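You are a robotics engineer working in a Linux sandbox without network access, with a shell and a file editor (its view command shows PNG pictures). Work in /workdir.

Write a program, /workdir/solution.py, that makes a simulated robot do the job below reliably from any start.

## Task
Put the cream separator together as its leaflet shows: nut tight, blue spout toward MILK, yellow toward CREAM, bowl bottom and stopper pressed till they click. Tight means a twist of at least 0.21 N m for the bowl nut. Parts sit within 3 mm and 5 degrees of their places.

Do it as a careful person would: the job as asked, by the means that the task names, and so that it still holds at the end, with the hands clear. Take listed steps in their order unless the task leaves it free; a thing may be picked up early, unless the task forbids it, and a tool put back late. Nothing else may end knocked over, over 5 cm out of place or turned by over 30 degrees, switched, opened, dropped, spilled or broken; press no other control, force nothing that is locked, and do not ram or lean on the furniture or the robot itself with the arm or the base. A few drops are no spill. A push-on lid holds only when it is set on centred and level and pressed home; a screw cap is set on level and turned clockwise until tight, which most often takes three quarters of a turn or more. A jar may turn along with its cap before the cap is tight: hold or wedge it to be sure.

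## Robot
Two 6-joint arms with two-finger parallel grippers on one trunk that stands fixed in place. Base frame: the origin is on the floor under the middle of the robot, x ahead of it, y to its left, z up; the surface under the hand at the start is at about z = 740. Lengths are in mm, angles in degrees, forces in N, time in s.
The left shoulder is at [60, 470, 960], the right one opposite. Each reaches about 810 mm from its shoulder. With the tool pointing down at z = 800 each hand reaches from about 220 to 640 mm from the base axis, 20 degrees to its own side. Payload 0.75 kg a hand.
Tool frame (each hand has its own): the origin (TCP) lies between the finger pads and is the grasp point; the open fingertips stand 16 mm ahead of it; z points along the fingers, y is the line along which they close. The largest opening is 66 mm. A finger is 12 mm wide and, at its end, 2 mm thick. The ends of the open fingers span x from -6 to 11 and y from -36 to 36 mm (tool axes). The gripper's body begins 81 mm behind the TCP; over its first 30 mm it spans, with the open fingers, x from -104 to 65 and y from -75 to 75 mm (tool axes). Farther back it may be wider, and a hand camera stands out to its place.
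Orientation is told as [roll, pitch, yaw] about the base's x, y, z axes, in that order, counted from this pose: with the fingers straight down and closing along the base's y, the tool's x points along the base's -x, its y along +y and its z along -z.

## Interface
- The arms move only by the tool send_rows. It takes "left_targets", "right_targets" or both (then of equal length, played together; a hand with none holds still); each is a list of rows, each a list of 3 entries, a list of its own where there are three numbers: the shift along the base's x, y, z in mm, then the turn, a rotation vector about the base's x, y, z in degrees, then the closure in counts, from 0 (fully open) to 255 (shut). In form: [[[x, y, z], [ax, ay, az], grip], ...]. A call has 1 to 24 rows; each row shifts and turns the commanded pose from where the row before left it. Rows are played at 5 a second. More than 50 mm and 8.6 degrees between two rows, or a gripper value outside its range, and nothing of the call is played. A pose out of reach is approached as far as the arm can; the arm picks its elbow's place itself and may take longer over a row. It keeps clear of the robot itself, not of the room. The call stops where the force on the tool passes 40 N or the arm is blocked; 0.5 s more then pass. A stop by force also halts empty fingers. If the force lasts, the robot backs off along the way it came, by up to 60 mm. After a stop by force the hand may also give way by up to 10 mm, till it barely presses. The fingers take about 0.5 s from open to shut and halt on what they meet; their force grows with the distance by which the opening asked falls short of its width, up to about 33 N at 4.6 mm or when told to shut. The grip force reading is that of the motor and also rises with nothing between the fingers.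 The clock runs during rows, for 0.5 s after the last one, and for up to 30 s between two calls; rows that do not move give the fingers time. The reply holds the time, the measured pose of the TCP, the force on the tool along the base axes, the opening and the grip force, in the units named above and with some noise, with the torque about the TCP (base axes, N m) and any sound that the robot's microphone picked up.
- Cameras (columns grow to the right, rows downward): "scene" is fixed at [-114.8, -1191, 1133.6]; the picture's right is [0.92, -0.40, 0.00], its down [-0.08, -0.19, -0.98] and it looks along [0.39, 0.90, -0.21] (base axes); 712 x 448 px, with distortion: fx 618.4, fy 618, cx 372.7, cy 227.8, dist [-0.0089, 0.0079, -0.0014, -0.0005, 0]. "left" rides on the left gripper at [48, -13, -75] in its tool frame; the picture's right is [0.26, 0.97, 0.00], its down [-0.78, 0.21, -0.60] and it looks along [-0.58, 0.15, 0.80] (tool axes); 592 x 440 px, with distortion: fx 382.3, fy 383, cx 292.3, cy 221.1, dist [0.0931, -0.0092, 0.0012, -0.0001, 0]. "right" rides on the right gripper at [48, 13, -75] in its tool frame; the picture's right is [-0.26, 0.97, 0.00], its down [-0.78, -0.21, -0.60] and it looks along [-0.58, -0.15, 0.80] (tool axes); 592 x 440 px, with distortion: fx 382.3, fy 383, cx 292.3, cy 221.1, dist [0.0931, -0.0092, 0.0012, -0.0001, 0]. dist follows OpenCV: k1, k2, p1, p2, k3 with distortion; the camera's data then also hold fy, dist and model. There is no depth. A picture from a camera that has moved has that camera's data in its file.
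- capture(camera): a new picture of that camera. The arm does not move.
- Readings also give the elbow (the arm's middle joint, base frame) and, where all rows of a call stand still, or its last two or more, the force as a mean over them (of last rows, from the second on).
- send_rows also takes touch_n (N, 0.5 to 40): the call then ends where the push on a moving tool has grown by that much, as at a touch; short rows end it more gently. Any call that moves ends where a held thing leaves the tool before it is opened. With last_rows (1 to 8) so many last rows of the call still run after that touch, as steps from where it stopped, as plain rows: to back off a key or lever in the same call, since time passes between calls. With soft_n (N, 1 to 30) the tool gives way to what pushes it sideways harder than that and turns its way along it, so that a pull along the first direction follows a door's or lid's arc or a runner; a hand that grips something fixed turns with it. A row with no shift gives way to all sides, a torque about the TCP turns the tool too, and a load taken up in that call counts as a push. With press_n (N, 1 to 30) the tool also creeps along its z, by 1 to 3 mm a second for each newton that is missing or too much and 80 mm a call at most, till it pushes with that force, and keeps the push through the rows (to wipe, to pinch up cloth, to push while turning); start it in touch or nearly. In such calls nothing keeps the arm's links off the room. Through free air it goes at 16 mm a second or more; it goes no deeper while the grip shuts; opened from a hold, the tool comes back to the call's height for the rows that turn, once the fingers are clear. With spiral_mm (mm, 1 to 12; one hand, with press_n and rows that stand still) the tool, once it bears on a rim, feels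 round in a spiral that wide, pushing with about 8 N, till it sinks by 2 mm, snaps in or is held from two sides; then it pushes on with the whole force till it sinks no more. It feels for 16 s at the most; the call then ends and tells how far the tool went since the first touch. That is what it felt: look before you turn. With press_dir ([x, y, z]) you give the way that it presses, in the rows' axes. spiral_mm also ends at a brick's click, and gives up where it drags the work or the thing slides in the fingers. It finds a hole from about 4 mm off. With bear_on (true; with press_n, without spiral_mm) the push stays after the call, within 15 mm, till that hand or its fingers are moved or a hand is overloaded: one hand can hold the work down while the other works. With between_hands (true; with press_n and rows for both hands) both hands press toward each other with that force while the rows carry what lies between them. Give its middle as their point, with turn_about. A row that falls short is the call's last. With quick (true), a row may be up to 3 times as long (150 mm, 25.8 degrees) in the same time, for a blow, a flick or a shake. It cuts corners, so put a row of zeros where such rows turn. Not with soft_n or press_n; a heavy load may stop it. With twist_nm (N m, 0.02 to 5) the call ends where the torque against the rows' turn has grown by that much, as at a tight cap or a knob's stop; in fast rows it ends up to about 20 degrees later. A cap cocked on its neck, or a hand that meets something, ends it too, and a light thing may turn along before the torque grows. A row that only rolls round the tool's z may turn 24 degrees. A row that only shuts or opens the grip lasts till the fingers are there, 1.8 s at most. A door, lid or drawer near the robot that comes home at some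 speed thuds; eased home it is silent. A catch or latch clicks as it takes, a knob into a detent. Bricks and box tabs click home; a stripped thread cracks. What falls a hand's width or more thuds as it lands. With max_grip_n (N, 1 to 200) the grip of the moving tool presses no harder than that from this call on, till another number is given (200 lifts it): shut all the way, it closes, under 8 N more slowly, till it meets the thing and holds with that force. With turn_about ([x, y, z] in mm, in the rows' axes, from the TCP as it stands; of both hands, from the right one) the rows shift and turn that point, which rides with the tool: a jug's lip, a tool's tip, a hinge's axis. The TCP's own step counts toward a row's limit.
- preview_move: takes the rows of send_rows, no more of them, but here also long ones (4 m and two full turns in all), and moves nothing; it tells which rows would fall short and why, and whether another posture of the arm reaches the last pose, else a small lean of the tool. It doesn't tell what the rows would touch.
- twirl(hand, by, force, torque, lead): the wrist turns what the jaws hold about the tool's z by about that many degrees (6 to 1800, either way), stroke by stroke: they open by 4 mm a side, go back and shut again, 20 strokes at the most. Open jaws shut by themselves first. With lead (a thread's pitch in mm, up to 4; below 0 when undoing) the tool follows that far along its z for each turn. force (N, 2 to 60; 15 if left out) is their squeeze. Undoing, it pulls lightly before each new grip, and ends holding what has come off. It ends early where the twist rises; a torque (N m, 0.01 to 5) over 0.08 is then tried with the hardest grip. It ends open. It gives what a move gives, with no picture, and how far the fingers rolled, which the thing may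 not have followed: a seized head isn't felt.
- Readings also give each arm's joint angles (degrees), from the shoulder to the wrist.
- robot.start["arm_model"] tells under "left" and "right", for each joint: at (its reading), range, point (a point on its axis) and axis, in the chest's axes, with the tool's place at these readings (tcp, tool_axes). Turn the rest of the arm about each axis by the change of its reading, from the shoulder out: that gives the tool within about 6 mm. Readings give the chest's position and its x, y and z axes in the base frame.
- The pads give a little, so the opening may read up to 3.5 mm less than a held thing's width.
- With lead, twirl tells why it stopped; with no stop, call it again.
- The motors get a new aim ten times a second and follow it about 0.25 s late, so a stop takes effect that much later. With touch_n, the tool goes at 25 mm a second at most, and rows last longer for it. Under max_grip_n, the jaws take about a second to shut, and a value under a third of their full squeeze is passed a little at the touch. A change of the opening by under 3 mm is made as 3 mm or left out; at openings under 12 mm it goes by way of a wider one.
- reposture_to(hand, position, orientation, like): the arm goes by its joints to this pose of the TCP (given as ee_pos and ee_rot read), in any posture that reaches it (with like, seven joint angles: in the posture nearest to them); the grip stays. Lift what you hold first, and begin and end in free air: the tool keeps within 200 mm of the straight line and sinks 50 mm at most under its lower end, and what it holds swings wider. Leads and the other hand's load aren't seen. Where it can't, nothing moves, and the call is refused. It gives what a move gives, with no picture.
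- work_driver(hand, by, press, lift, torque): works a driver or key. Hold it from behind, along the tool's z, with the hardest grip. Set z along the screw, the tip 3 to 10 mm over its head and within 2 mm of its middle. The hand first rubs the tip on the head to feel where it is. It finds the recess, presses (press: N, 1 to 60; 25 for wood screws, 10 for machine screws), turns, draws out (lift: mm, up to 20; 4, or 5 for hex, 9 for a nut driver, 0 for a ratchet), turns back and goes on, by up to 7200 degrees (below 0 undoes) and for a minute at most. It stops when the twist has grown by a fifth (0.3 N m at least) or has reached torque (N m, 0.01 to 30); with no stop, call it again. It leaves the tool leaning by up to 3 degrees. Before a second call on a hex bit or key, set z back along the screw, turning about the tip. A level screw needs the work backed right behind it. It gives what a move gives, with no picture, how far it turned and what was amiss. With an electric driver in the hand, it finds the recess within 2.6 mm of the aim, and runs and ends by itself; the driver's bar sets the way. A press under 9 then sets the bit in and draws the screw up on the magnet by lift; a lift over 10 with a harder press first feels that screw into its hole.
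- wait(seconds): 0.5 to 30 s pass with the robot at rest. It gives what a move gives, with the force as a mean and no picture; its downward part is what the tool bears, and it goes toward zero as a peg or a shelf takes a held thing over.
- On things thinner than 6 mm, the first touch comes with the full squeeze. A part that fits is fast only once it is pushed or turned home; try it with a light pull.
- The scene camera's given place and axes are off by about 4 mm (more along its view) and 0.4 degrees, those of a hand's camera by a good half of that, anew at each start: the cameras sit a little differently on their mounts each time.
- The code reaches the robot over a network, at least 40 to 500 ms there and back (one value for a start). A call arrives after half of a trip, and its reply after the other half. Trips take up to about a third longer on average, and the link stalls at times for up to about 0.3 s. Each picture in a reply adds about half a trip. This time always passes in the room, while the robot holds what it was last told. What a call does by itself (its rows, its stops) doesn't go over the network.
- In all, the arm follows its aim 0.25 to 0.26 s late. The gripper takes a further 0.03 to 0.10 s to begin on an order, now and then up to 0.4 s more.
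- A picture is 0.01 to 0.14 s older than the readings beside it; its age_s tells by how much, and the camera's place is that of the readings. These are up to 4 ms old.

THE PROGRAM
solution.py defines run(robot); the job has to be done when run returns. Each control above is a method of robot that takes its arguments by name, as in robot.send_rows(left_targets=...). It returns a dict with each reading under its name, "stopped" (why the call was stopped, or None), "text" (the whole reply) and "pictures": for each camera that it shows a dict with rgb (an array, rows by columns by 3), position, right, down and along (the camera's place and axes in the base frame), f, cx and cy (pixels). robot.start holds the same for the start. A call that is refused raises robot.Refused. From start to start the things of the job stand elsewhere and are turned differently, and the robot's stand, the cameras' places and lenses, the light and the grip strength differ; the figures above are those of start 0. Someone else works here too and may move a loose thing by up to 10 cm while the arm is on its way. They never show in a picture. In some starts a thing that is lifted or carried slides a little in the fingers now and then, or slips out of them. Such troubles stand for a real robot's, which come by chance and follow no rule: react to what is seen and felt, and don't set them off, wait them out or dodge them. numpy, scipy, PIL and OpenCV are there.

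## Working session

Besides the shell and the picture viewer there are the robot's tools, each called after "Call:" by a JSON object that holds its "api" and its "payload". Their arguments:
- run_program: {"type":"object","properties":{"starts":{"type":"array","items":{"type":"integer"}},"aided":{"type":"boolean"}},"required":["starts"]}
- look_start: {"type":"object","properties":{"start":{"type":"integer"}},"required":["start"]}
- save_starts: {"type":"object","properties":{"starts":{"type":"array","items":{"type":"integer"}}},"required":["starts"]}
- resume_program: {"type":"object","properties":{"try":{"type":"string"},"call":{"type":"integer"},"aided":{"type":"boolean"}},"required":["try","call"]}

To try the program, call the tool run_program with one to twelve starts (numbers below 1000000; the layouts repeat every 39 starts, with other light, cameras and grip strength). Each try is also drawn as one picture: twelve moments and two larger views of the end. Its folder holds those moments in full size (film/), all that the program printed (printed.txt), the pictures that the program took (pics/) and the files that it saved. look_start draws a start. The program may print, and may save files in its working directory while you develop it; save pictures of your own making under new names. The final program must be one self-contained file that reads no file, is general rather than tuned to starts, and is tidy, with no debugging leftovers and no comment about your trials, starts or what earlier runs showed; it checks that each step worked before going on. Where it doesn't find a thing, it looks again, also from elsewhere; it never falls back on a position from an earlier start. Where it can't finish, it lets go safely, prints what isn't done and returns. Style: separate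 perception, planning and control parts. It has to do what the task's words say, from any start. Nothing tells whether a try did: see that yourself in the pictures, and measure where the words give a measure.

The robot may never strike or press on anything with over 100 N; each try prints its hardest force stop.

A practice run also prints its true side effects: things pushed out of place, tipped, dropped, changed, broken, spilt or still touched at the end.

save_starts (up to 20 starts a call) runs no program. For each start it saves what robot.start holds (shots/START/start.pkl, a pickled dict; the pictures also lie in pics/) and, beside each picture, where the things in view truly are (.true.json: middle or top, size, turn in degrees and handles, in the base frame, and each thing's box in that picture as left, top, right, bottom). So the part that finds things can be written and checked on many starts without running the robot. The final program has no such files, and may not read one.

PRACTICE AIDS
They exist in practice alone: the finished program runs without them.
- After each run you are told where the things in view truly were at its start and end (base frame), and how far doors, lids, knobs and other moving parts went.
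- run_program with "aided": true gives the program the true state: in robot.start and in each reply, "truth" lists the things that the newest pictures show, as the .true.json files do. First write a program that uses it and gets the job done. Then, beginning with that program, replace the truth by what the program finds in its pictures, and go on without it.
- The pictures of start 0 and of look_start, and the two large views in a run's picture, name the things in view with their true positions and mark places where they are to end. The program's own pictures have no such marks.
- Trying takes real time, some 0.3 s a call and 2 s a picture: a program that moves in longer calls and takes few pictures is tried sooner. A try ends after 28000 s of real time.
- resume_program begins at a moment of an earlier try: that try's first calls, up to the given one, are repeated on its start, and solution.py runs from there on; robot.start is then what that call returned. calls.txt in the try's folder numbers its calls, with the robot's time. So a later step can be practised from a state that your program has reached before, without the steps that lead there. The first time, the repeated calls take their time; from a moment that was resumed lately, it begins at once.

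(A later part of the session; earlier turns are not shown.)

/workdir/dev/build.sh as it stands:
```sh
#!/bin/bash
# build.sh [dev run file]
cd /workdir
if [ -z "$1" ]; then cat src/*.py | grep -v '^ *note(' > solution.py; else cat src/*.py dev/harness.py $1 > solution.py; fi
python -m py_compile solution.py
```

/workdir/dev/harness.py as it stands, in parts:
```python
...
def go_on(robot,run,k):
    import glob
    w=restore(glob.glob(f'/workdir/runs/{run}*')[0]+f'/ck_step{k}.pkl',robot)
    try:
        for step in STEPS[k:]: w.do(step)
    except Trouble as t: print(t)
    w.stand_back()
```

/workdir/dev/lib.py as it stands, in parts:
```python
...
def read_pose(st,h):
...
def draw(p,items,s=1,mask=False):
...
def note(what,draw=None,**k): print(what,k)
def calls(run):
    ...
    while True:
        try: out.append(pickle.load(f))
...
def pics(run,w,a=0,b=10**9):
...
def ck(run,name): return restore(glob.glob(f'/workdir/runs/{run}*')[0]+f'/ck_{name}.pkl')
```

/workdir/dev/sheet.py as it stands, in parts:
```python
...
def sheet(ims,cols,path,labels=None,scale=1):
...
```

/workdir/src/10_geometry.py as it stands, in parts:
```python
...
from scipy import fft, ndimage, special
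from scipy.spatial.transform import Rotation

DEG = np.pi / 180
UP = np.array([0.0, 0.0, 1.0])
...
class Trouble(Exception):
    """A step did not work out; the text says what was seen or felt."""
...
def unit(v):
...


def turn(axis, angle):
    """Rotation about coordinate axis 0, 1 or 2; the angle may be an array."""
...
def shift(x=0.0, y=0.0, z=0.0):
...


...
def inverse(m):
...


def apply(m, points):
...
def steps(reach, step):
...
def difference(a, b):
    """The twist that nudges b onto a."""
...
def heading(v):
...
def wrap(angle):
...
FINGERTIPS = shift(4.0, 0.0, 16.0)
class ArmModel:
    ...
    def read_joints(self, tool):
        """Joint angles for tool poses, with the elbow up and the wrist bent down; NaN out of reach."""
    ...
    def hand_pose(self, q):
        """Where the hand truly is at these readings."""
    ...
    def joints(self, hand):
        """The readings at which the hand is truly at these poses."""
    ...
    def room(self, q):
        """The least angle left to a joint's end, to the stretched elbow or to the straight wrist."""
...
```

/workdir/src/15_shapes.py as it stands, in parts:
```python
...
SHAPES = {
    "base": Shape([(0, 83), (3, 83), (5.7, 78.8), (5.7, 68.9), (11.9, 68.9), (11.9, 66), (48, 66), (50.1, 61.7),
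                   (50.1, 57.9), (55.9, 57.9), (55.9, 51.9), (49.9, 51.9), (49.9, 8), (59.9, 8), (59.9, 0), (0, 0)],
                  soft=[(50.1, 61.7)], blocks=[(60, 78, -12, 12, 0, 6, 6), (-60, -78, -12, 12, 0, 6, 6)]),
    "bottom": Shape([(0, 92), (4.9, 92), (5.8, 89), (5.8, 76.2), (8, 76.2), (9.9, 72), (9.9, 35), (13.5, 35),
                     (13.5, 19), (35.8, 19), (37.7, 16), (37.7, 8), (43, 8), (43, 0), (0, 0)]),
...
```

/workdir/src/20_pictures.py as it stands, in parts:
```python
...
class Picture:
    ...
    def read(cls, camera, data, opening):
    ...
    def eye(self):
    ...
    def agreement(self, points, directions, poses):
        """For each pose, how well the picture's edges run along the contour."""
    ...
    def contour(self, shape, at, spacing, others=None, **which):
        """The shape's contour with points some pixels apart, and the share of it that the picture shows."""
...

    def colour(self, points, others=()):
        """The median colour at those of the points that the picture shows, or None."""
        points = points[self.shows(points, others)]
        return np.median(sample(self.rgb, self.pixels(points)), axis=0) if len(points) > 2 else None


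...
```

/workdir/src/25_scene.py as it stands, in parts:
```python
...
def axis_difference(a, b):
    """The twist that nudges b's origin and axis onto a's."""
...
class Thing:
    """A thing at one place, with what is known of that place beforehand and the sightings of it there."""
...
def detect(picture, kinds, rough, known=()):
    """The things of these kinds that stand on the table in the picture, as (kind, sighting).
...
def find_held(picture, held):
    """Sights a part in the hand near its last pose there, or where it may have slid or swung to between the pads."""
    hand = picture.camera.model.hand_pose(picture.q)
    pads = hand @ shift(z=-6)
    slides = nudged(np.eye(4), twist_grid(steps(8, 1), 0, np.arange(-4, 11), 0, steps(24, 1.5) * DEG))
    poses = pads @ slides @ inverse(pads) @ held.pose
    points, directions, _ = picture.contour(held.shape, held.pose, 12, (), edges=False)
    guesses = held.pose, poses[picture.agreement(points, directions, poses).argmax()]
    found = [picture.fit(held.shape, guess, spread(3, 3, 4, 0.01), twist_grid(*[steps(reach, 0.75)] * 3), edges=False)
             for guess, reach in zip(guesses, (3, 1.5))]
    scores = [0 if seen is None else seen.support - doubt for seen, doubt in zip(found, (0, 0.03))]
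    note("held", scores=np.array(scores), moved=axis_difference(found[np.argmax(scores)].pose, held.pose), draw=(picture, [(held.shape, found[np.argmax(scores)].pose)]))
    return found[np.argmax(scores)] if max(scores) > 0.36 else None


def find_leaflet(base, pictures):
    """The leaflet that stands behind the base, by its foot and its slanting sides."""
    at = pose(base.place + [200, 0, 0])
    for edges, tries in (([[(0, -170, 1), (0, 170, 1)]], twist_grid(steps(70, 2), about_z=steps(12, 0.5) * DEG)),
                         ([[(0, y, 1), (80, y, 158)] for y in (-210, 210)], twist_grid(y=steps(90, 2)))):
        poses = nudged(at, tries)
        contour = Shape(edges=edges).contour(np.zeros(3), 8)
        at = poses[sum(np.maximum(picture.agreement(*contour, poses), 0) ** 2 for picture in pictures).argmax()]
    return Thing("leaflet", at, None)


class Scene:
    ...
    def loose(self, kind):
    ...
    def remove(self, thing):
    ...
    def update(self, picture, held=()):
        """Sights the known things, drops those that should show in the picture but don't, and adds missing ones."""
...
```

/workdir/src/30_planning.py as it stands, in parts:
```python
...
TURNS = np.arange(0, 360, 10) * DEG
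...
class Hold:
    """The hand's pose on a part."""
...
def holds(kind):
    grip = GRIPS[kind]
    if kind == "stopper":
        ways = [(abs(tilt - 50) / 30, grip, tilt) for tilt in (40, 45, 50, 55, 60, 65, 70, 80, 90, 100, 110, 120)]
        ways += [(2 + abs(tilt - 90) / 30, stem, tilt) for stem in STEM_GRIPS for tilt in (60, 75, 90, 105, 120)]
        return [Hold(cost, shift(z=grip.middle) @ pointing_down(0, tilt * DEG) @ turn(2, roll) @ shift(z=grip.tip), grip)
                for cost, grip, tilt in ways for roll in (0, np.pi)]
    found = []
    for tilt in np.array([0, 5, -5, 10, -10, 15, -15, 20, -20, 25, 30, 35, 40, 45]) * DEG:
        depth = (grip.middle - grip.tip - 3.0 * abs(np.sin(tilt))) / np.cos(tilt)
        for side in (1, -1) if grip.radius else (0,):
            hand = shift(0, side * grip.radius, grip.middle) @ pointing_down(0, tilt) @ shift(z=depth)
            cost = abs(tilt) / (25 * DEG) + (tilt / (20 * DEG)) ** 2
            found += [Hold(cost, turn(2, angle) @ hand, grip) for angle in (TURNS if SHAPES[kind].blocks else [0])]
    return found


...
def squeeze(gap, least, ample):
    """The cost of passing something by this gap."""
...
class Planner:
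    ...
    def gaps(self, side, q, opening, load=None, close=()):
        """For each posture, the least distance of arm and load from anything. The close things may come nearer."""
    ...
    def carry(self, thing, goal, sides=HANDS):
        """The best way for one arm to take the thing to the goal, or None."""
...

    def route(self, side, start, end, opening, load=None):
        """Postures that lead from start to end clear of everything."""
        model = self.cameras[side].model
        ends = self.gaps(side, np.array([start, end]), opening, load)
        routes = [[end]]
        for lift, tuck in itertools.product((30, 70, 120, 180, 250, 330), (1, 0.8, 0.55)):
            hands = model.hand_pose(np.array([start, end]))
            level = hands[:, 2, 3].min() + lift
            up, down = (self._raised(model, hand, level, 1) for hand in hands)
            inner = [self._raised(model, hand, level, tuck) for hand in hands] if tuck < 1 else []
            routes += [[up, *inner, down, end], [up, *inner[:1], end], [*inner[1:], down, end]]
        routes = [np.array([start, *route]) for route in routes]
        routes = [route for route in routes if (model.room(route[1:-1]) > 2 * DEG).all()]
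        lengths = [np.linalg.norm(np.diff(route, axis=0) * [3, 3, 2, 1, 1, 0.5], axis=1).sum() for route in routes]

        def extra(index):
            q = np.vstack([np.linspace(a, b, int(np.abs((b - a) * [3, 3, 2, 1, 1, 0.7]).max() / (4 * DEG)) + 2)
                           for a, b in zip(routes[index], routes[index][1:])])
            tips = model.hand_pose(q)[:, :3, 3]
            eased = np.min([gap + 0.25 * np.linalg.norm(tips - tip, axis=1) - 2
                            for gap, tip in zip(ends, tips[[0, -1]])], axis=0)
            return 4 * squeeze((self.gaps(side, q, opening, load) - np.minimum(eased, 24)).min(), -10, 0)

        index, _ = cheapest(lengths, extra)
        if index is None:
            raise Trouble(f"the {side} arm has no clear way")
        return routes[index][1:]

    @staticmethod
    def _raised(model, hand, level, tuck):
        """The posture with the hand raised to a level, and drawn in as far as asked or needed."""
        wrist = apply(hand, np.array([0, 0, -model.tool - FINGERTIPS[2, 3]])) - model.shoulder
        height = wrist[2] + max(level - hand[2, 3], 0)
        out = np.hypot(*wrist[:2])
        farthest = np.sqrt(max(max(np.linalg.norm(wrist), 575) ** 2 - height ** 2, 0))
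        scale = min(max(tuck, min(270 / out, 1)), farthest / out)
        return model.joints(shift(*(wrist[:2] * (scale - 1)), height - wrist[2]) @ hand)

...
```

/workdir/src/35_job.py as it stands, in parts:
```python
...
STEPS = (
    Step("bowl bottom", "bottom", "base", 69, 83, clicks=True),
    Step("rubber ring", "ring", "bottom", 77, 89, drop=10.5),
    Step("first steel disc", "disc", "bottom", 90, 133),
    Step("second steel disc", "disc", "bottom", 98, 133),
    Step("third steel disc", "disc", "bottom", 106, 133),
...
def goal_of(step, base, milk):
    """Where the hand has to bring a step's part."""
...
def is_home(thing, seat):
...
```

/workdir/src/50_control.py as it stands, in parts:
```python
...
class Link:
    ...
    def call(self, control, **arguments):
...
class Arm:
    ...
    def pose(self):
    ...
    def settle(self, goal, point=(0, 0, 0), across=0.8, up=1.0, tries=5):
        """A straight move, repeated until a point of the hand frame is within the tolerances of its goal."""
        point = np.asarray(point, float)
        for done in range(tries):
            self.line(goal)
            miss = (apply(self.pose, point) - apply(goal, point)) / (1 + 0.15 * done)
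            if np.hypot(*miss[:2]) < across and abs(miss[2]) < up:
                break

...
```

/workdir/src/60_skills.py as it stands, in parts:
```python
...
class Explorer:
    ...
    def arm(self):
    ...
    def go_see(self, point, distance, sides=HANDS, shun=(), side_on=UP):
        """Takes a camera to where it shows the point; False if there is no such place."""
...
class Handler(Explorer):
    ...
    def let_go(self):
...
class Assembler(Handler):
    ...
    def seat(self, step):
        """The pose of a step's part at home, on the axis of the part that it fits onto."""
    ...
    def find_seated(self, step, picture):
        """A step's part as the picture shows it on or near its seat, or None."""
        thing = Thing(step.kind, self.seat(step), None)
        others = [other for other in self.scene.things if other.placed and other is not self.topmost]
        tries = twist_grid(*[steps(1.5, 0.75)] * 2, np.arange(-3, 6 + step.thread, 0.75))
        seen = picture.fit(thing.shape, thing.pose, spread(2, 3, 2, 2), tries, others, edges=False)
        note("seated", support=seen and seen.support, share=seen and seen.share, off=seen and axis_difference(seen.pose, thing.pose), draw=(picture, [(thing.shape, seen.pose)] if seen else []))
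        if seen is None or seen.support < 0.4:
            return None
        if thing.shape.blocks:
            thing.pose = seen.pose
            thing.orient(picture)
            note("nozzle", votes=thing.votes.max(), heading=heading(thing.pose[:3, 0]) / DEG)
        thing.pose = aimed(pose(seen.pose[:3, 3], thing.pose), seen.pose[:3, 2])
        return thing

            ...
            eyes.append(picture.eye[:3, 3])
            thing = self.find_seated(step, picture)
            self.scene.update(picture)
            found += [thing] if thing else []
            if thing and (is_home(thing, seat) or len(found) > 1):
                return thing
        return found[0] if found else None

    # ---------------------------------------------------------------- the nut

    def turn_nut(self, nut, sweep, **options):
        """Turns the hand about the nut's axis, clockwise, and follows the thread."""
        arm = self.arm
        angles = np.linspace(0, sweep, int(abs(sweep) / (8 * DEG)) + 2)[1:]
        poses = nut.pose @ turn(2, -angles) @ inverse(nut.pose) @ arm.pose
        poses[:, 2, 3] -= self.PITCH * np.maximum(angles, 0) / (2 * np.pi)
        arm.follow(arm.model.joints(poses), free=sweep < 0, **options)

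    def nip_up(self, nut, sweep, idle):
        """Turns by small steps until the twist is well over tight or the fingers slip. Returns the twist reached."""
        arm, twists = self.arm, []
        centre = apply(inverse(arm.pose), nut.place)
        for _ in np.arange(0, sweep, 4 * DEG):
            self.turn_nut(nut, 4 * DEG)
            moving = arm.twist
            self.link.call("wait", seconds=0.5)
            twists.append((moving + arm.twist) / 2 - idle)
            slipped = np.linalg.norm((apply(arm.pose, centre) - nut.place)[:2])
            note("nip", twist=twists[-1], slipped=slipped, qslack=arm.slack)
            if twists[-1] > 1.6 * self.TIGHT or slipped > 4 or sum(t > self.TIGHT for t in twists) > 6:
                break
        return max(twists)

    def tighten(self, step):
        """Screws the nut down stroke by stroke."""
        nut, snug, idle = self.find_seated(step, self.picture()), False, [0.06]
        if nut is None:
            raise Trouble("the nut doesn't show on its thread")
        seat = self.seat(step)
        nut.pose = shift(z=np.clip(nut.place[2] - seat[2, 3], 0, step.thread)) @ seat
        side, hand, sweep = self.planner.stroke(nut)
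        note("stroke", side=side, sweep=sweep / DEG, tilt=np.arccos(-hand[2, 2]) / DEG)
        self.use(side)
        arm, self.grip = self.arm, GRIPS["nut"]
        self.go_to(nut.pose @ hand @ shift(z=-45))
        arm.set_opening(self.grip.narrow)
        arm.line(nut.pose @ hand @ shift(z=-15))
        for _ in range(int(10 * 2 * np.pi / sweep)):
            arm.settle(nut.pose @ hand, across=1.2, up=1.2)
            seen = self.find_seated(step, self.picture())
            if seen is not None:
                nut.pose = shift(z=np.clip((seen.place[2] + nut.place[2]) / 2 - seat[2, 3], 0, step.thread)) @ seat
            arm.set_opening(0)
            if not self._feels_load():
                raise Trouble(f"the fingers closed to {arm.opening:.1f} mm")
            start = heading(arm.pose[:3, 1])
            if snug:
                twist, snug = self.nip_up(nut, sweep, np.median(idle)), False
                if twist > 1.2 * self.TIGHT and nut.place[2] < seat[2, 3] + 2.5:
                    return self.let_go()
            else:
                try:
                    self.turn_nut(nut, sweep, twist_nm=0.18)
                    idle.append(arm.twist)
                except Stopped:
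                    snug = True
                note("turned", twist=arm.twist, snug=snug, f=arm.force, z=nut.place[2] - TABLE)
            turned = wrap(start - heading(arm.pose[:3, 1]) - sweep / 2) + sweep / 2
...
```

View /workdir/runs/021_start2/film.png

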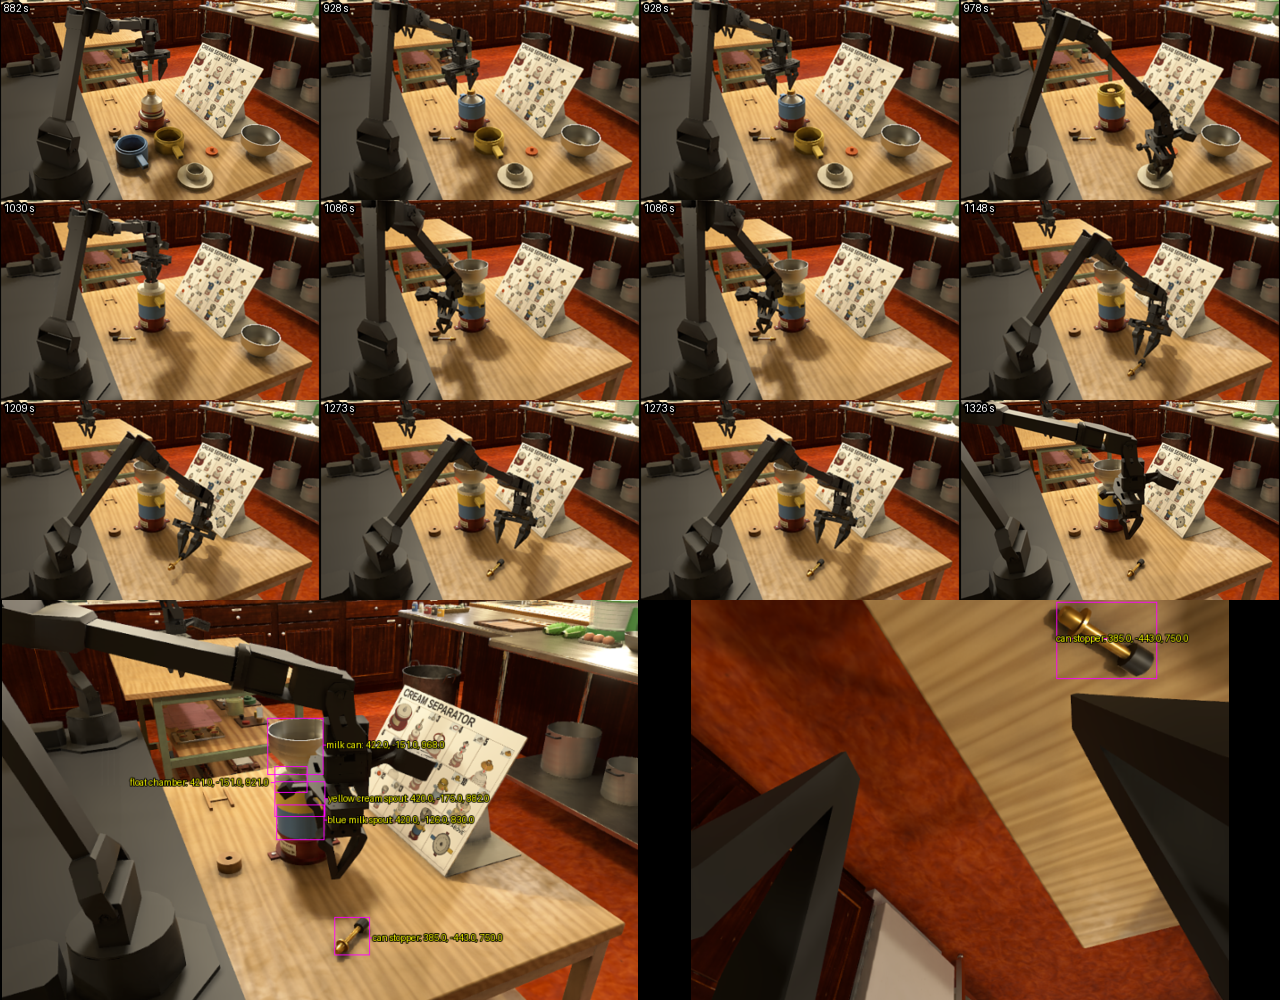

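```bash
cd /workdir && export OMP_NUM_THREADS=1 && cat dev/ns.py && python dev/ns.py 021 612 614 641 711 714 727 764 776 777
```

```text
import sys,glob,cv2,os
from sheet import sheet
d=glob.glob(f'/workdir/runs/{sys.argv[1]}*')[0]; fs=[]
for a in sys.argv[2:]: fs+=sorted(glob.glob(f'{d}/n{int(a):04d}*.jpg')) if a.isdigit() else sorted(glob.glob(f'{d}/n*{a}*.jpg'))
n=len(fs); sheet([cv2.imread(f)[:,:,::-1] for f in fs],min(n,3 if n<10 else 4),'/workdir/pics/ns.png',[os.path.basename(f)[1:-4] for f in fs],1 if n<7 else .8 if n<10 else .65)
```

View /workdir/pics/ns.png

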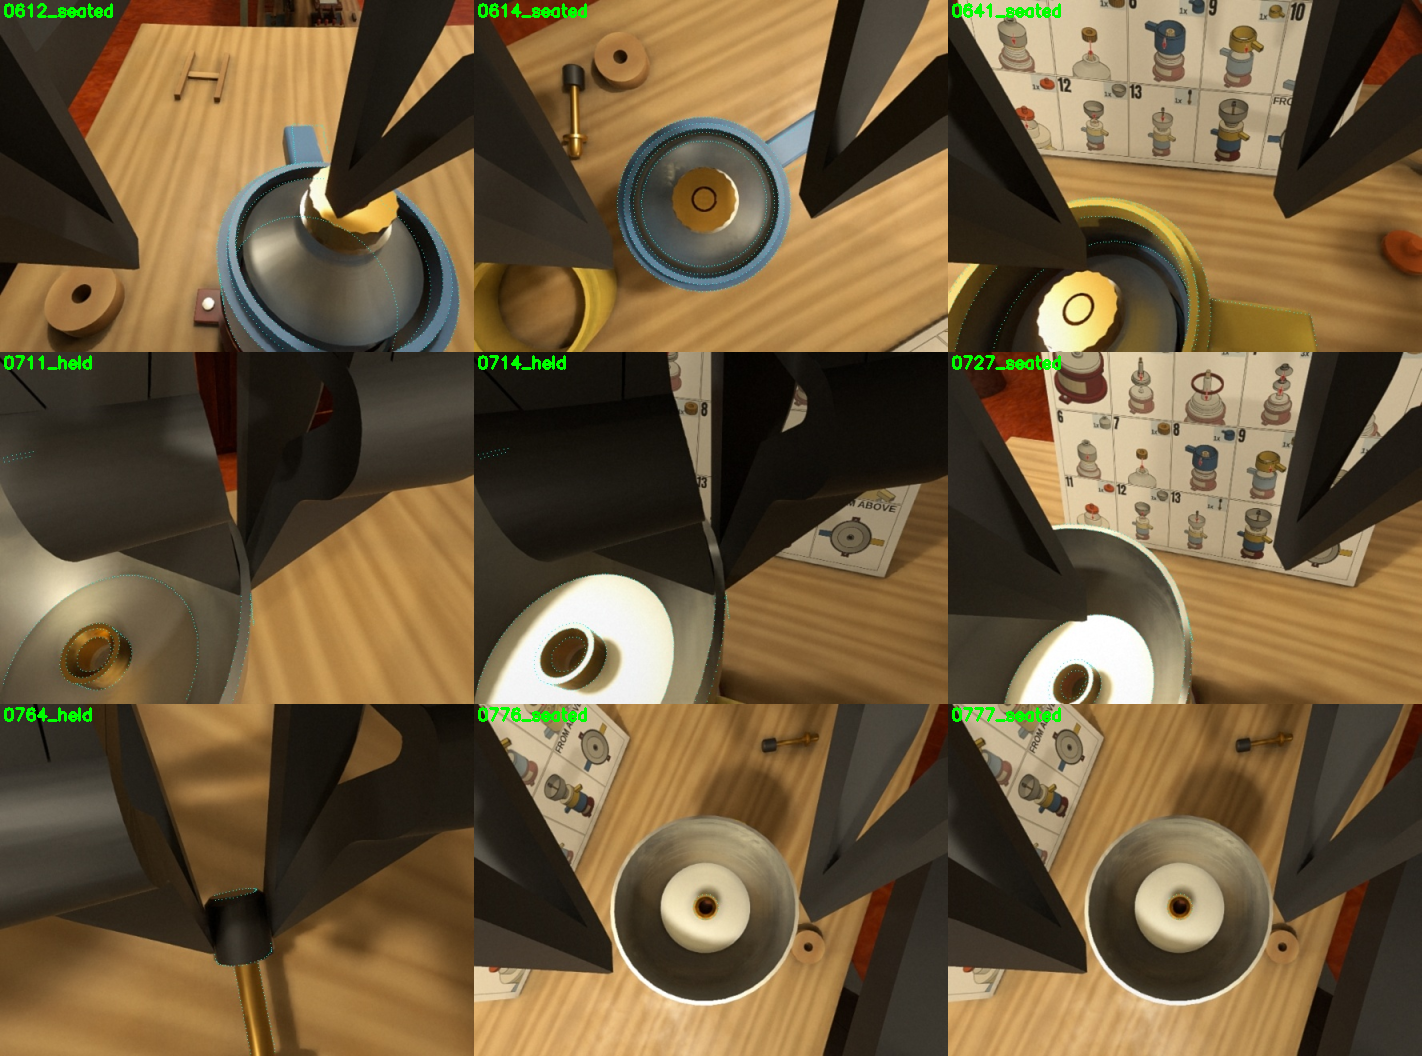

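```bash
cd /workdir && export OMP_NUM_THREADS=1
cat > dev/t21.py <<'EOF'
from lib import *
w=ck('021','step13'); step=STEPS[13]; goal=goal_of(step,w.base,w.milk)
C={n:(c,a,k) for n,c,a,k in calls('021')}
m=w.cameras['right'].model
q=m.read_joints(read_pose(C[763][2],'right')); print(q/DEG)
th=w.scene.loose('stopper')[0]; w.scene.things.remove(th)
P=pics('021',w,755,764)
for k,s in detect(P[755],['stopper'],False): print(s.pose); th=Thing('stopper',s.pose,None)
pl=w.planner; c=pl.carry(th,goal); pl.things.remove(th)
load=('stopper',inverse(c.pick))
q0=m.joints(shift(z=25)@th.pose@c.pick); q1=m.joints(shift(z=goal.above)@goal.pose@c.place); print(q0/DEG,q1/DEG,goal.above)
print(pl.gaps('right',np.array([q0,q1]),18,load))
qq=np.linspace(q0,q1,15); print(pl.gaps('right',qq,18,load)); print(m.hand_pose(qq)[:,:3,3])
t=time.time(); pl.gaps('right',np.linspace(q0,q1,500),18,load); print(time.time()-t)
print(m.limits/DEG, m.crank/DEG)
print(pl.route('right',q0,q1,18,load)/DEG)
EOF
cd dev && python t21.py
```

```text
[ 15.35  46.25  83.79 -12.88  90.67 -11.82]
[[   0.1    -0.54    0.84  351.6 ]
 [   0.06    0.84    0.53 -462.65]
 [  -0.99    0.      0.11  747.71]
 [   0.      0.      0.      1.  ]]
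[ 12.39  44.91  83.21  -7.34  91.1  -22.  ] [40.93 -4.15 96.87  0.31 43.77 -1.25] 77.0
[23.88 59.  ]
[23.88 30.91 32.24 22.21 30.26  9.62 -7.2  -6.42  1.1  -1.4  -1.48 -1.43  5.27 30.58 59.  ]
[[ 414.54 -422.45  778.12]
 [ 426.54 -404.    790.83]
 [ 437.51 -384.58  805.1 ]
 [ 447.24 -364.32  820.99]
 [ 455.53 -343.39  838.52]
 [ 462.18 -321.96  857.7 ]
 [ 467.01 -300.26  878.51]
 [ 469.86 -278.51  900.92]
 [ 470.6  -256.98  924.87]
 [ 469.12 -235.94  950.26]
 [ 465.35 -215.67  977.02]
 [ 459.24 -196.48 1005.  ]
 [ 450.8  -178.65 1034.07]
 [ 440.07 -162.5  1064.06]
 [ 427.11 -148.31 1094.81]]
0.22937846183776855
[[-175.  175.]
 [-104.   70.]
 [   2.  178.]
 [-175.  175.]
 [-105.  126.]
 [-175.  175.]] 11.232624244636954Traceback (most recent call last):
  File "/workdir/dev/t21.py", line 16, in <module>
    print(pl.route('right',q0,q1,18,load)/DEG)
          ~~~~~~~~^^^^^^^^^^^^^^^^^^^^^^^
  File "/workdir/src/30_planning.py", line 363, in route
    raise Trouble(f"the {side} arm has no clear way")
lib.Trouble: the right arm has no clear way
```

```bash
cd /workdir && for d in runs/007* runs/011* runs/012* runs/021*; do echo $d $(stat -c '%w %y' $d | cut -c12-19,48-55) $(ls -lt --time-style=full-iso $d | sed -n '2p;$p' | awk '{print $7,$9}'); done; nproc; free -g
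```

```text
runs/007_start39 15:03:2415:04:05 15:04:05.155319129 film 00:00:00.000000000 film.png
runs/007_start40 15:03:4415:04:24 15:04:24.615319840 film 00:00:00.000000000 film.png
runs/007_start44 15:03:2515:04:06 15:04:06.719319186 film 00:00:00.000000000 film.png
runs/007_start47 15:03:4515:04:29 15:04:29.023320001 film 00:00:00.000000000 film.png
runs/007_start52 15:03:4515:04:26 15:04:26.379319904 film 00:00:00.000000000 film.png
runs/007_start55 15:03:4315:04:29 15:04:29.539320020 film 00:00:00.000000000 film.png
runs/007_start59 15:03:2515:04:08 15:04:08.559319253 film 00:00:00.000000000 film.png
runs/007_start63 15:03:2515:04:08 15:04:08.583319254 film 00:00:00.000000000 film.png
runs/011_start12 18:41:1618:44:46 18:44:46.283803081 film 00:00:00.000000000 film.png
runs/011_start25 18:41:1718:44:56 18:44:56.623803459 film 00:00:00.000000000 film.png
runs/011_start33 18:41:1618:44:08 18:44:08.547801702 film 00:00:00.000000000 film.png
runs/011_start7 18:41:1618:44:11 18:44:11.515801810 film 00:00:00.000000000 film.png
runs/012_start12 18:46:2818:50:40 18:50:40.339816022 film 00:00:00.000000000 film.png
runs/012_start25 18:46:2818:50:47 18:50:47.227816273 film 00:00:00.000000000 film.png
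runs/012_start33 18:46:2718:49:53 18:49:53.655814315 film 00:00:00.000000000 film.png
runs/021_start2 00:01:0100:10:59 00:10:59.496518466 film 00:00:00.000000000 film.png
2
               total        used        free      shared  buff/cache   available
Mem:               3           0           3           0           0           3
Swap:              0           0           0
```

```bash
cd /workdir && export OMP_NUM_THREADS=1 && cat > dev/t22.py <<'EOF'
from lib import *
w=ck('021','step10')
P=pics('021',w,584,650); ims=[];names=[]
C={n:(c,a,k) for n,c,a,k in calls('021')}
for kind,nm,ns,seated in (('blue','step8',(584,587,593,596,602),(612,614)),('yellow','step9',(616,619,625,627,631),(641,))):
    w0=ck('021',nm); th=w0.scene.loose(kind)[0]; m=w.cameras['right'].model
    n0={'blue':591,'yellow':623}[kind]; inhand=inverse(m.hand_pose(m.read_joints(read_pose(C[n0][2],'right'))))@th.pose
    for n in ns+seated:
        p=P[n]
        if n<n0: at=th.pose
        elif n in seated: at=w.seat(STEPS[8 if kind=='blue' else 9])
        else:
            s=find_held(p,Thing(kind,m.hand_pose(p.q)@inhand,None)); at=s.pose; inhand=s.in_hand
        X,D,share=p.contour(th.shape,at,3,(),rims=False)
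        if len(X)<3: print(n,'none'); continue
        poses=at@turn(2,steps(12,.5)*DEG); sc=p.agreement(X,D,poses)
        print(n,len(X),round(share,2),steps(12,.5)[sc.argmax()],sc.max().round(2),np.median(sc).round(2),heading(poses[sc.argmax()][:3,0])/DEG)
        ims.append(draw(p,[(th.shape,poses[sc.argmax()])])); names.append(str(n))
sheet(ims,4,'/workdir/pics/ns.png',names,.65)
EOF
cd dev && python t22.py | grep -v ^held
```

```text
584 67 1.0 0.0 0.55 -0.0 -82.49999987920718
587 none
593 none
596 none
602 none
612 67 0.96 3.0 0.65 0.03 92.99999749552184
614 28 0.44 2.5 0.87 0.04 92.49999749552182
616 41 0.52 0.0 0.65 0.01 -93.00000000000003
619 74 0.76 0.0 0.55 0.05 -93.00000000000003
625 100 0.86 0.5 0.36 0.04 -92.48959198008062
627 99 0.85 0.0 0.42 0.09 -89.89601362020154
631 99 0.85 0.0 0.41 0.07 -90.15169428842502
641 45 0.52 0.0 0.5 0.04 -90.00000250447818
```

View /workdir/pics/ns.png

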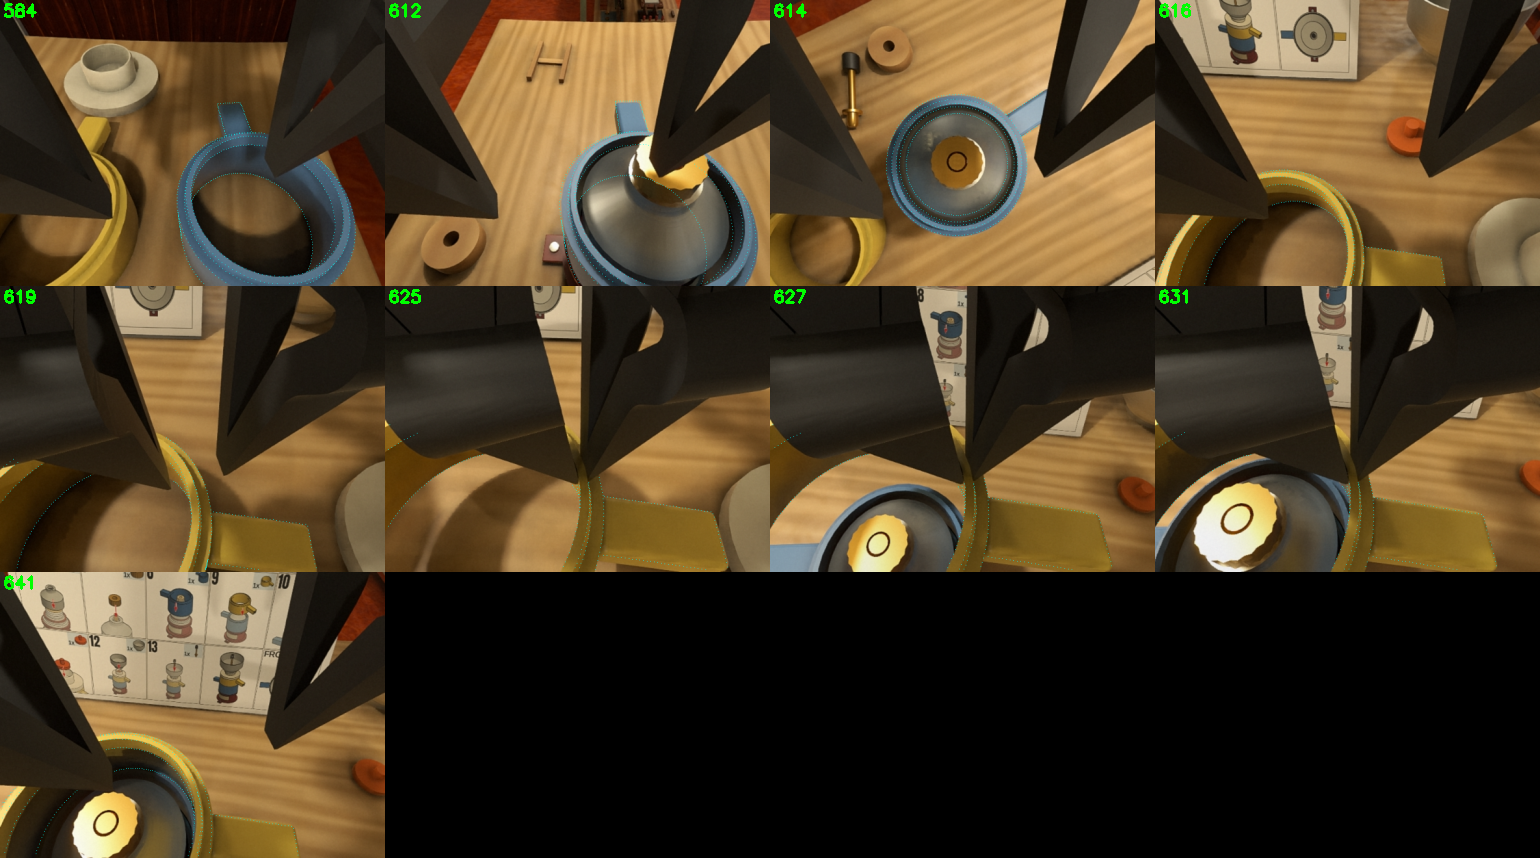

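```bash
cd /workdir && export OMP_NUM_THREADS=1 && python - <<'EOF'
import re
def sub(f,a,b):
    s=open(f).read(); assert s.count(a)==1,(f,a,s.count(a)); open(f,'w').write(s.replace(a,b))
def between(f,a,b,new):
    s=open(f).read(); i=s.index(a); j=s.index(b,i); open(f,'w').write(s[:i]+new+s[j:])
open('dev/ed.py','w').write('''def sub(f,a,b):
    import glob; f=glob.glob(f'/workdir/src/{f}*')[0]
    s=open(f).read(); assert s.count(a)==1,(f,a,s.count(a)); open(f,'w').write(s.replace(a,b))
def between(f,a,b,new):
    import glob; f=glob.glob(f'/workdir/src/{f}*')[0]
    s=open(f).read(); assert s.count(a)==1,(f,a,s.count(a)); i=s.index(a); j=s.index(b,i) if b else len(s); open(f,'w').write(s[:i]+new+s[j:])
''')
exec(open('dev/ed.py').read())
sub('10','from scipy.spatial.transform','from scipy.sparse.csgraph import dijkstra\nfrom scipy.spatial.transform')
between('30','    def route(self','    @staticmethod\n    def _raised','''    def route(self, side, start, end, opening, load=None):
        """Postures that lead from start to end clear of everything: the shortest way through a net of postures."""
        model, ends = self.cameras[side].model, np.array([start, end])
        hands, tight = model.hand_pose(ends), self.gaps(side, ends, opening, load)

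        def margins(q):
            away = np.linalg.norm(model.hand_pose(q)[:, None, :3, 3] - hands[:, :3, 3], axis=2)
            return self.gaps(side, q, opening, load) - np.minimum((tight + 0.25 * away - 2).min(axis=1), 24)

        scatter = np.random.default_rng(0)
        vias = np.vstack([
            [self._raised(model, hand, lift, tuck) for hand in hands for lift in (30, 70, 130) for tuck in (1, 0.8)],
            start + (end - start) * scatter.uniform(-0.1, 1.1, (250, 1))
            + scatter.normal([0, -10, -5, 0, 0, 0], [10, 20, 20, 5, 20, 5], (250, 6)) * DEG])
        vias = vias[model.room(vias) > 4 * DEG]
        nodes = np.vstack([ends, vias[margins(vias) > 0]])
        ways = (nodes[:, None] - nodes) * [3, 3, 2, 1, 1, 0.7]
        costs, checked = np.linalg.norm(ways, axis=2) + 0.2, set()
        while len(checked) < 1500:
            onward, path = dijkstra(costs, indices=1, return_predecessors=True)[1], [0]
            while path[-1] != 1 and onward[0] >= 0:
                path.append(onward[path[-1]])
            legs = [leg for leg in zip(path, path[1:]) if leg not in checked]
            if not legs:
                break
            for a, b in legs:
                q = np.linspace(nodes[a], nodes[b], int(np.abs(ways[a, b]).max() / (4 * DEG)) + 2)
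                costs[a, b] = costs[b, a] = costs[a, b] + 4 * squeeze(margins(q).min(), -10, 0)
                checked |= {(a, b), (b, a)}
        if legs or path[-1] != 1:
            raise Trouble(f"the {side} arm has no clear way")
        return nodes[path[1:]]

''')
between('30','    def _raised(','        out = np.hypot','''    def _raised(model, hand, lift, tuck):
        """The posture with the hand raised, and drawn in as far as asked or needed."""
        wrist = apply(hand, np.array([0, 0, -model.tool - FINGERTIPS[2, 3]])) - model.shoulder
        height = wrist[2] + lift
''')
sub('30','''            found += [Hold(cost, turn(2, angle) @ hand, grip) for angle in (TURNS if SHAPES[kind].blocks else [0])]
''','''            for angle in TURNS if SHAPES[kind].blocks else [0]:
                from_nozzle = abs(wrap(angle + side * np.pi / 2)) if SHAPES[kind].blocks else 0
                found.append(Hold(cost + min(from_nozzle / (35 * DEG), 1) ** 2, turn(2, angle) @ hand, grip))
''')
sub('20','''    def colour(self, points''','''    def turned_to_fit(self, shape, at):
        """The pose, turned a little about its axis to where the shape's blocks show; None if they don't."""
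        points, directions, _ = self.contour(shape, at, 3, (), rims=False)
        if len(points) < 20:
            return None
        poses = at @ turn(2, steps(20, 0.5) * DEG)
        scores = self.agreement(points, directions, poses)
        return poses[scores.argmax()] if scores.max() > np.median(scores) + 0.22 else None

    def colour(self, points''')
between('25','    note("held"','\n\ndef find_leaflet','''    seen = found[np.argmax(scores)]
    note("held", scores=np.array(scores), moved=seen and axis_difference(seen.pose, held.pose), draw=(picture, [(held.shape, seen.pose)] if seen else []))
    if max(scores) < 0.36:
        return None
    if held.shape.blocks and (turned := picture.turned_to_fit(held.shape, seen.pose)) is not None:
        note("held nozzle", off=difference(turned, held.pose))
        seen.relative = inverse(picture.eye) @ turned
    return seen
''')
sub('50','''            if np.hypot(*miss[:2]) < across and abs(miss[2]) < up:
''','''            askew = np.linalg.norm(difference(self.pose, goal)[3:])
            if np.hypot(*miss[:2]) < across and abs(miss[2]) < up and askew < 0.8 * DEG:
''')
between('60','        if seen is None or seen.support < 0.4:','    # ---------------------------------------------------------------- the nut','''        along_axis = unit(picture.eye[:3, 3] - thing.place)[2] > np.cos(8 * DEG)
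        if seen is None or seen.support < 0.4 or (step.kind == "stopper" and along_axis):
            return None
        thing.pose = picture.turned_to_fit(thing.shape, seen.pose) if thing.shape.blocks else seen.pose
        note("nozzle", heading=thing.pose is not None and heading(thing.pose[:3, 0]) / DEG) if thing.shape.blocks else 0
        return None if thing.pose is None else thing

    def sight_seated(self, step):
        """Looks for a step's part on the stack, from where the hand is and then from better places."""
        seat, shape, found = self.seat(step), SHAPES[step.kind], []
        top = apply(seat, np.array([50 * bool(shape.blocks), 0, shape.height]))
        eyes = [top + 190 * UP]
        for attempt in range(3):
            if attempt and not self.go_see(top, 190, shun=eyes):
                break
            picture = self.picture()
            eyes.append(picture.eye[:3, 3])
            thing = self.find_seated(step, picture)
            self.scene.update(picture)
            found += [thing] if thing else []
            if thing and (is_home(thing, seat) or len(found) > 1):
                return thing
        return found[0] if found else None

''')
between('60','    def nip_up(','    def tighten(','''    def nip_up(self, nut):
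        """Turns by a few small steps, fewer than would make the fingers slip. Returns the twist that the nut bears."""
        twists = []
        for _ in range(4):
            self.turn_nut(nut, 4 * DEG)
            self.link.call("wait", seconds=0.5)
            twists.append(self.arm.twist)
        note("nip", twists=np.array(twists), qslack=self.arm.slack)
        return np.median(twists)

''')
sub('60','''        nut, snug, idle = self.find_seated(step, self.picture()), False, [0.06]
''','''        nut, snug, idle, nips = self.find_seated(step, self.picture()), False, [0.06], []
''')
between('60','                twist, snug = self.nip_up','                    return self.let_go()','''                nips.append((self.nip_up(nut) - np.median(idle)) / self.TIGHT)
                snug = nips[-1] > 0.3
                if sum(nip > 1.45 for nip in nips) >= 2 or sum(nip > 1.1 for nip in nips) >= 5:
''')
sub('60','for _ in range(int(10 * 2 * np.pi / sweep)):','for _ in range(int(9 * 2 * np.pi / sweep) + 8):')
EOF
cd dev && time python t21.py | tail -5
```

```text
 [-175.  175.]
 [-105.  126.]
 [-175.  175.]] 11.232624244636954
[[ 23.74   4.31  80.59   0.2   54.58 -12.85]
 [ 40.93  -4.15  96.87   0.31  43.77  -1.25]]
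real	0m1.422s
user	0m1.285s
sys	0m0.132s
```

```bash
cd /workdir && cat > dev/e13.py <<'EOF'


def run(robot): go_on(robot,'021',13)
EOF
dev/build.sh dev/e13.py; tail -3 runs/021_start2/calls.txt; grep -n "^ *72[678]\b" runs/021_start2/calls.txt | cut -c1-150
```

```text
931 1322.4 s send_rows
932 1322.6 s capture
933 1325.8 s send_rows
726:726 1071.8 s send_rows
727:727 1072.0 s capture
728:728 1082.7 s send_rows
```

Call:
{"api": "resume_program", "payload": {"try": "021_start2", "call": 727}}

```text
start 2: the program ran to its end; ended at 1212 s after 106 calls; force stops 0; side effects: none; picture: runs/022_start2/film.png
truly, at the start (base frame, mm): rubber ring middle [309.0, 154.0, 751.0], turned -93.0 degrees; steel disc middle [401.0, 23.0, 751.0], turned -96.0 degrees; steel disc middle [561.0, 125.0, 751.0], turned 25.0 degrees; steel disc middle [671.0, 224.0, 751.0], turned -92.0 degrees; brass top disc middle [452.0, 188.0, 751.0], turned -173.0 degrees; bowl hood middle [519.0, -19.0, 772.0], turned -90.0 degrees; blue milk spout middle [280.0, -347.0, 772.0], turned 97.0 degrees; yellow cream spout middle [421.0, -337.0, 766.0], turned -92.0 degrees; float chamber middle [425.0, -499.0, 759.0], turned -94.0 degrees; orange float middle [543.0, -414.0, 752.0], turned -50.0 degrees; milk can middle [693.0, -481.0, 779.0], turned -77.0 degrees; bowl bottom middle [302.0, -56.0, 786.0], turned -95.0 degrees; bowl nut middle [559.0, -161.0, 747.0], turned -56.0 degrees; can stopper middle [280.0, -215.0, 750.0], turned -123.0 degrees; ring rest middle [309.0, 154.0, 744.0], turned -93.0 degrees; stopper holder middle [260.0, -150.0, 751.0], turned -90.0 degrees
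truly, at the end (base frame, mm): blue milk spout middle [420.0, -126.0, 830.0], turned -89.0 degrees; yellow cream spout middle [419.0, -176.0, 882.0], turned -93.0 degrees; float chamber middle [421.0, -153.0, 921.0], turned -47.0 degrees; milk can middle [422.0, -154.0, 968.0], turned 41.0 degrees; can stopper middle [422.0, -154.0, 987.0], turned -154.0 degrees
stopper: the part doesn't show in its seat
stopper: the part doesn't show in its seat
stopper: the part doesn't show in its seat
stopper: the part doesn't show in its seat
stopper: the part doesn't show in its seat
stopper: the part doesn't show in its seat
stopper: the part doesn't show in its seat
gave up on the stopper
```

```bash
cd /workdir && export OMP_NUM_THREADS=1 && cut -c1-220 runs/022_start2/notes.txt | sed -n 1,50p; python dev/ns.py 022 $(ls runs/022_start2/n*.jpg | sed 's/.*\/n0*//; s/_.*//' | uniq | sed -n 7,15p)
```

```text
[727] checkpoint step13 call=727 t=204.60
[727] ==== stopper 
[727] plan direct=inf relay=4.44 side=None tilt=None
[727] move kind=stopper start=[ 323.79 -235.69  750.53] to=[ 347.51 -462.43  750.53] side=right cost=4.10
[730] before grip there=True fresh=True s=0.71 share=0.60 off=[ 0.08 -0.02  0.81 -0.32 -0.61 -0.03] votes=0.00
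[733] before grip there=True fresh=True s=0.66 share=0.66 off=[ 0.28 -0.23  0.96 -0.31 -0.6  -0.16] votes=0.00
[737] at grip miss=[-0.12  0.65 -0.28 -0.    0.   -0.15]
[738] closed miss=[ 0.45  1.25 -0.19  0.03  0.1  -0.15] opening=6.60 width=8 f=[-1.  -0.4  1.4]
[740] held scores=[0.64 0.61] moved=[-1.27  1.84  0.66 -0.02 -0.03 -0.02]
[742] held scores=[0.64 0.61] moved=[-0.04  0.02  0.09 -0.18  0.28 -0.01]
[745] in miss=[ 1.51 -0.02 -0.09 -0.07 -0.31 -0.18] f=[-0.2 -2.4  5.9]
[752] plan direct=0.36 relay=False side=right tilt=50.00
[754] before grip there=True fresh=True s=0.75 share=0.45 off=[ 0.15  0.07  0.17  0.09 -0.13  0.17] votes=0.00
[757] before grip there=True fresh=True s=0.72 share=0.49 off=[-0.19  0.09  0.07  0.05 -0.09 -0.05] votes=0.00
[760] at grip miss=[ 0.26 -0.85 -0.12  0.12 -0.18  0.03]
[761] closed miss=[-0.25 -1.9  -0.67 -0.11 -0.08  0.07] opening=18.40 width=18.40 f=[1.1 0.6 4.1]
[763] held scores=[0.83 0.45] moved=[-0.14 -1.87 -1.61  0.21 -0.35 -0.04]
[765] held scores=[0.75 0.72] moved=[ 2.6   1.12  0.43  0.93 -2.16 -0.01]
[766] down z=273.00 miss=[-1.41  0.26  0.38  0.19  0.08 -0.07] f=[-2.2 -1.7 -1.4]
[767] down z=248.00 miss=[ 1.59 -1.48 -1.24 -0.07  0.19 -0.24] f=[ 0.6 -0.8  0.4]
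[768] down z=226.00 miss=[ 0.63 -0.76  0.31  0.   -0.09 -0.04] f=[0.4 0.4 1. ]
[769] held scores=[0.72 0.66] moved=[-1.37 -0.55 -0.31 -0.59  1.35 -0.  ]
[770] entry miss=[-0.32  0.07 -0.57 -0.08  0.19  0.05] f=[ 2.   2.1 -0.1]
[771] in miss=[ 0.86 -0.02  0.37 -0.07 -0.38  0.15] f=[0.4 0.4 2.4]
[772] in miss=[ 0.07 -0.14  2.56 -0.18 -0.18  0.39] f=[-0.2 -0.1  1.7]
[773] in miss=[ 1.17  0.82  2.82  0.17 -0.43  0.07] f=[-1.6 -0.9  4.7]
[774] in miss=[ 2.03  1.44  2.66  0.27 -0.71  0.4 ] f=[-1.2 -2.7  6. ]
[775] push F=8 z=205.65 f=[ 0.2  0.6 11.9]
[776] push F=14 z=205.22 f=[ 2.1  3.9 15.6]
[777] reply heard=snap
[777] push F=19 z=204.27 f=[ 5.1  5.6 18.8]
[785] seated support=0.17 share=0.50 off=[-0.84  1.45  5.46  0.44 -0.91  0.  ]
[787] seated support=0.69 share=1.00 off=[ 0.12 -3.43  5.13 -0.2  -0.77  0.  ]
[789] seated support=0.51 share=0.98 off=[ 1.8  -3.86 -2.73 -1.2  -0.89  0.  ]
[789] TROUBLE why=the part doesn't show in its seat
[791] seated support=0.47 share=0.98 off=[ 1.65 -4.23 -2.17 -1.2  -0.71  0.  ]
[793] seated support=0.62 share=1.00 off=[ 0.14 -3.82  4.93 -0.23 -0.65  0.  ]
[794] seated support=0.62 share=1.00 off=[-0.08 -3.82  5.14 -0.29 -0.63  0.  ]
[796] seated support=0.61 share=1.00 off=[ 1.53 -3.75  0.55  0.37 -0.32  0.  ]
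[796] TROUBLE why=the part doesn't show in its seat
[798] seated support=0.59 share=1.00 off=[ 1.84 -3.96  0.17  0.31 -0.37  0.  ]
[800] seated support=0.66 share=1.00 off=[-0.15 -3.45  5.06 -0.19 -0.74  0.  ]
[801] seated support=0.66 share=1.00 off=[-0.03 -3.45  4.79 -0.13 -0.73  0.  ]
[803] seated support=0.59 share=1.00 off=[ 1.86 -3.67  0.13  0.3  -0.38  0.  ]
[803] TROUBLE why=the part doesn't show in its seat
[805] seated support=0.61 share=1.00 off=[ 1.67 -3.97  0.39  0.27 -0.4   0.  ]
[807] seated support=0.64 share=1.00 off=[-0.2  -3.64  4.65 -0.14 -0.66  0.  ]
[808] seated support=0.63 share=1.00 off=[-0.22 -3.63  4.75 -0.17 -0.69  0.  ]
[810] seated support=0.61 share=1.00 off=[ 2.09 -4.03  0.05  0.25 -0.38  0.  ]
[810] TROUBLE why=the part doesn't show in its seat
```

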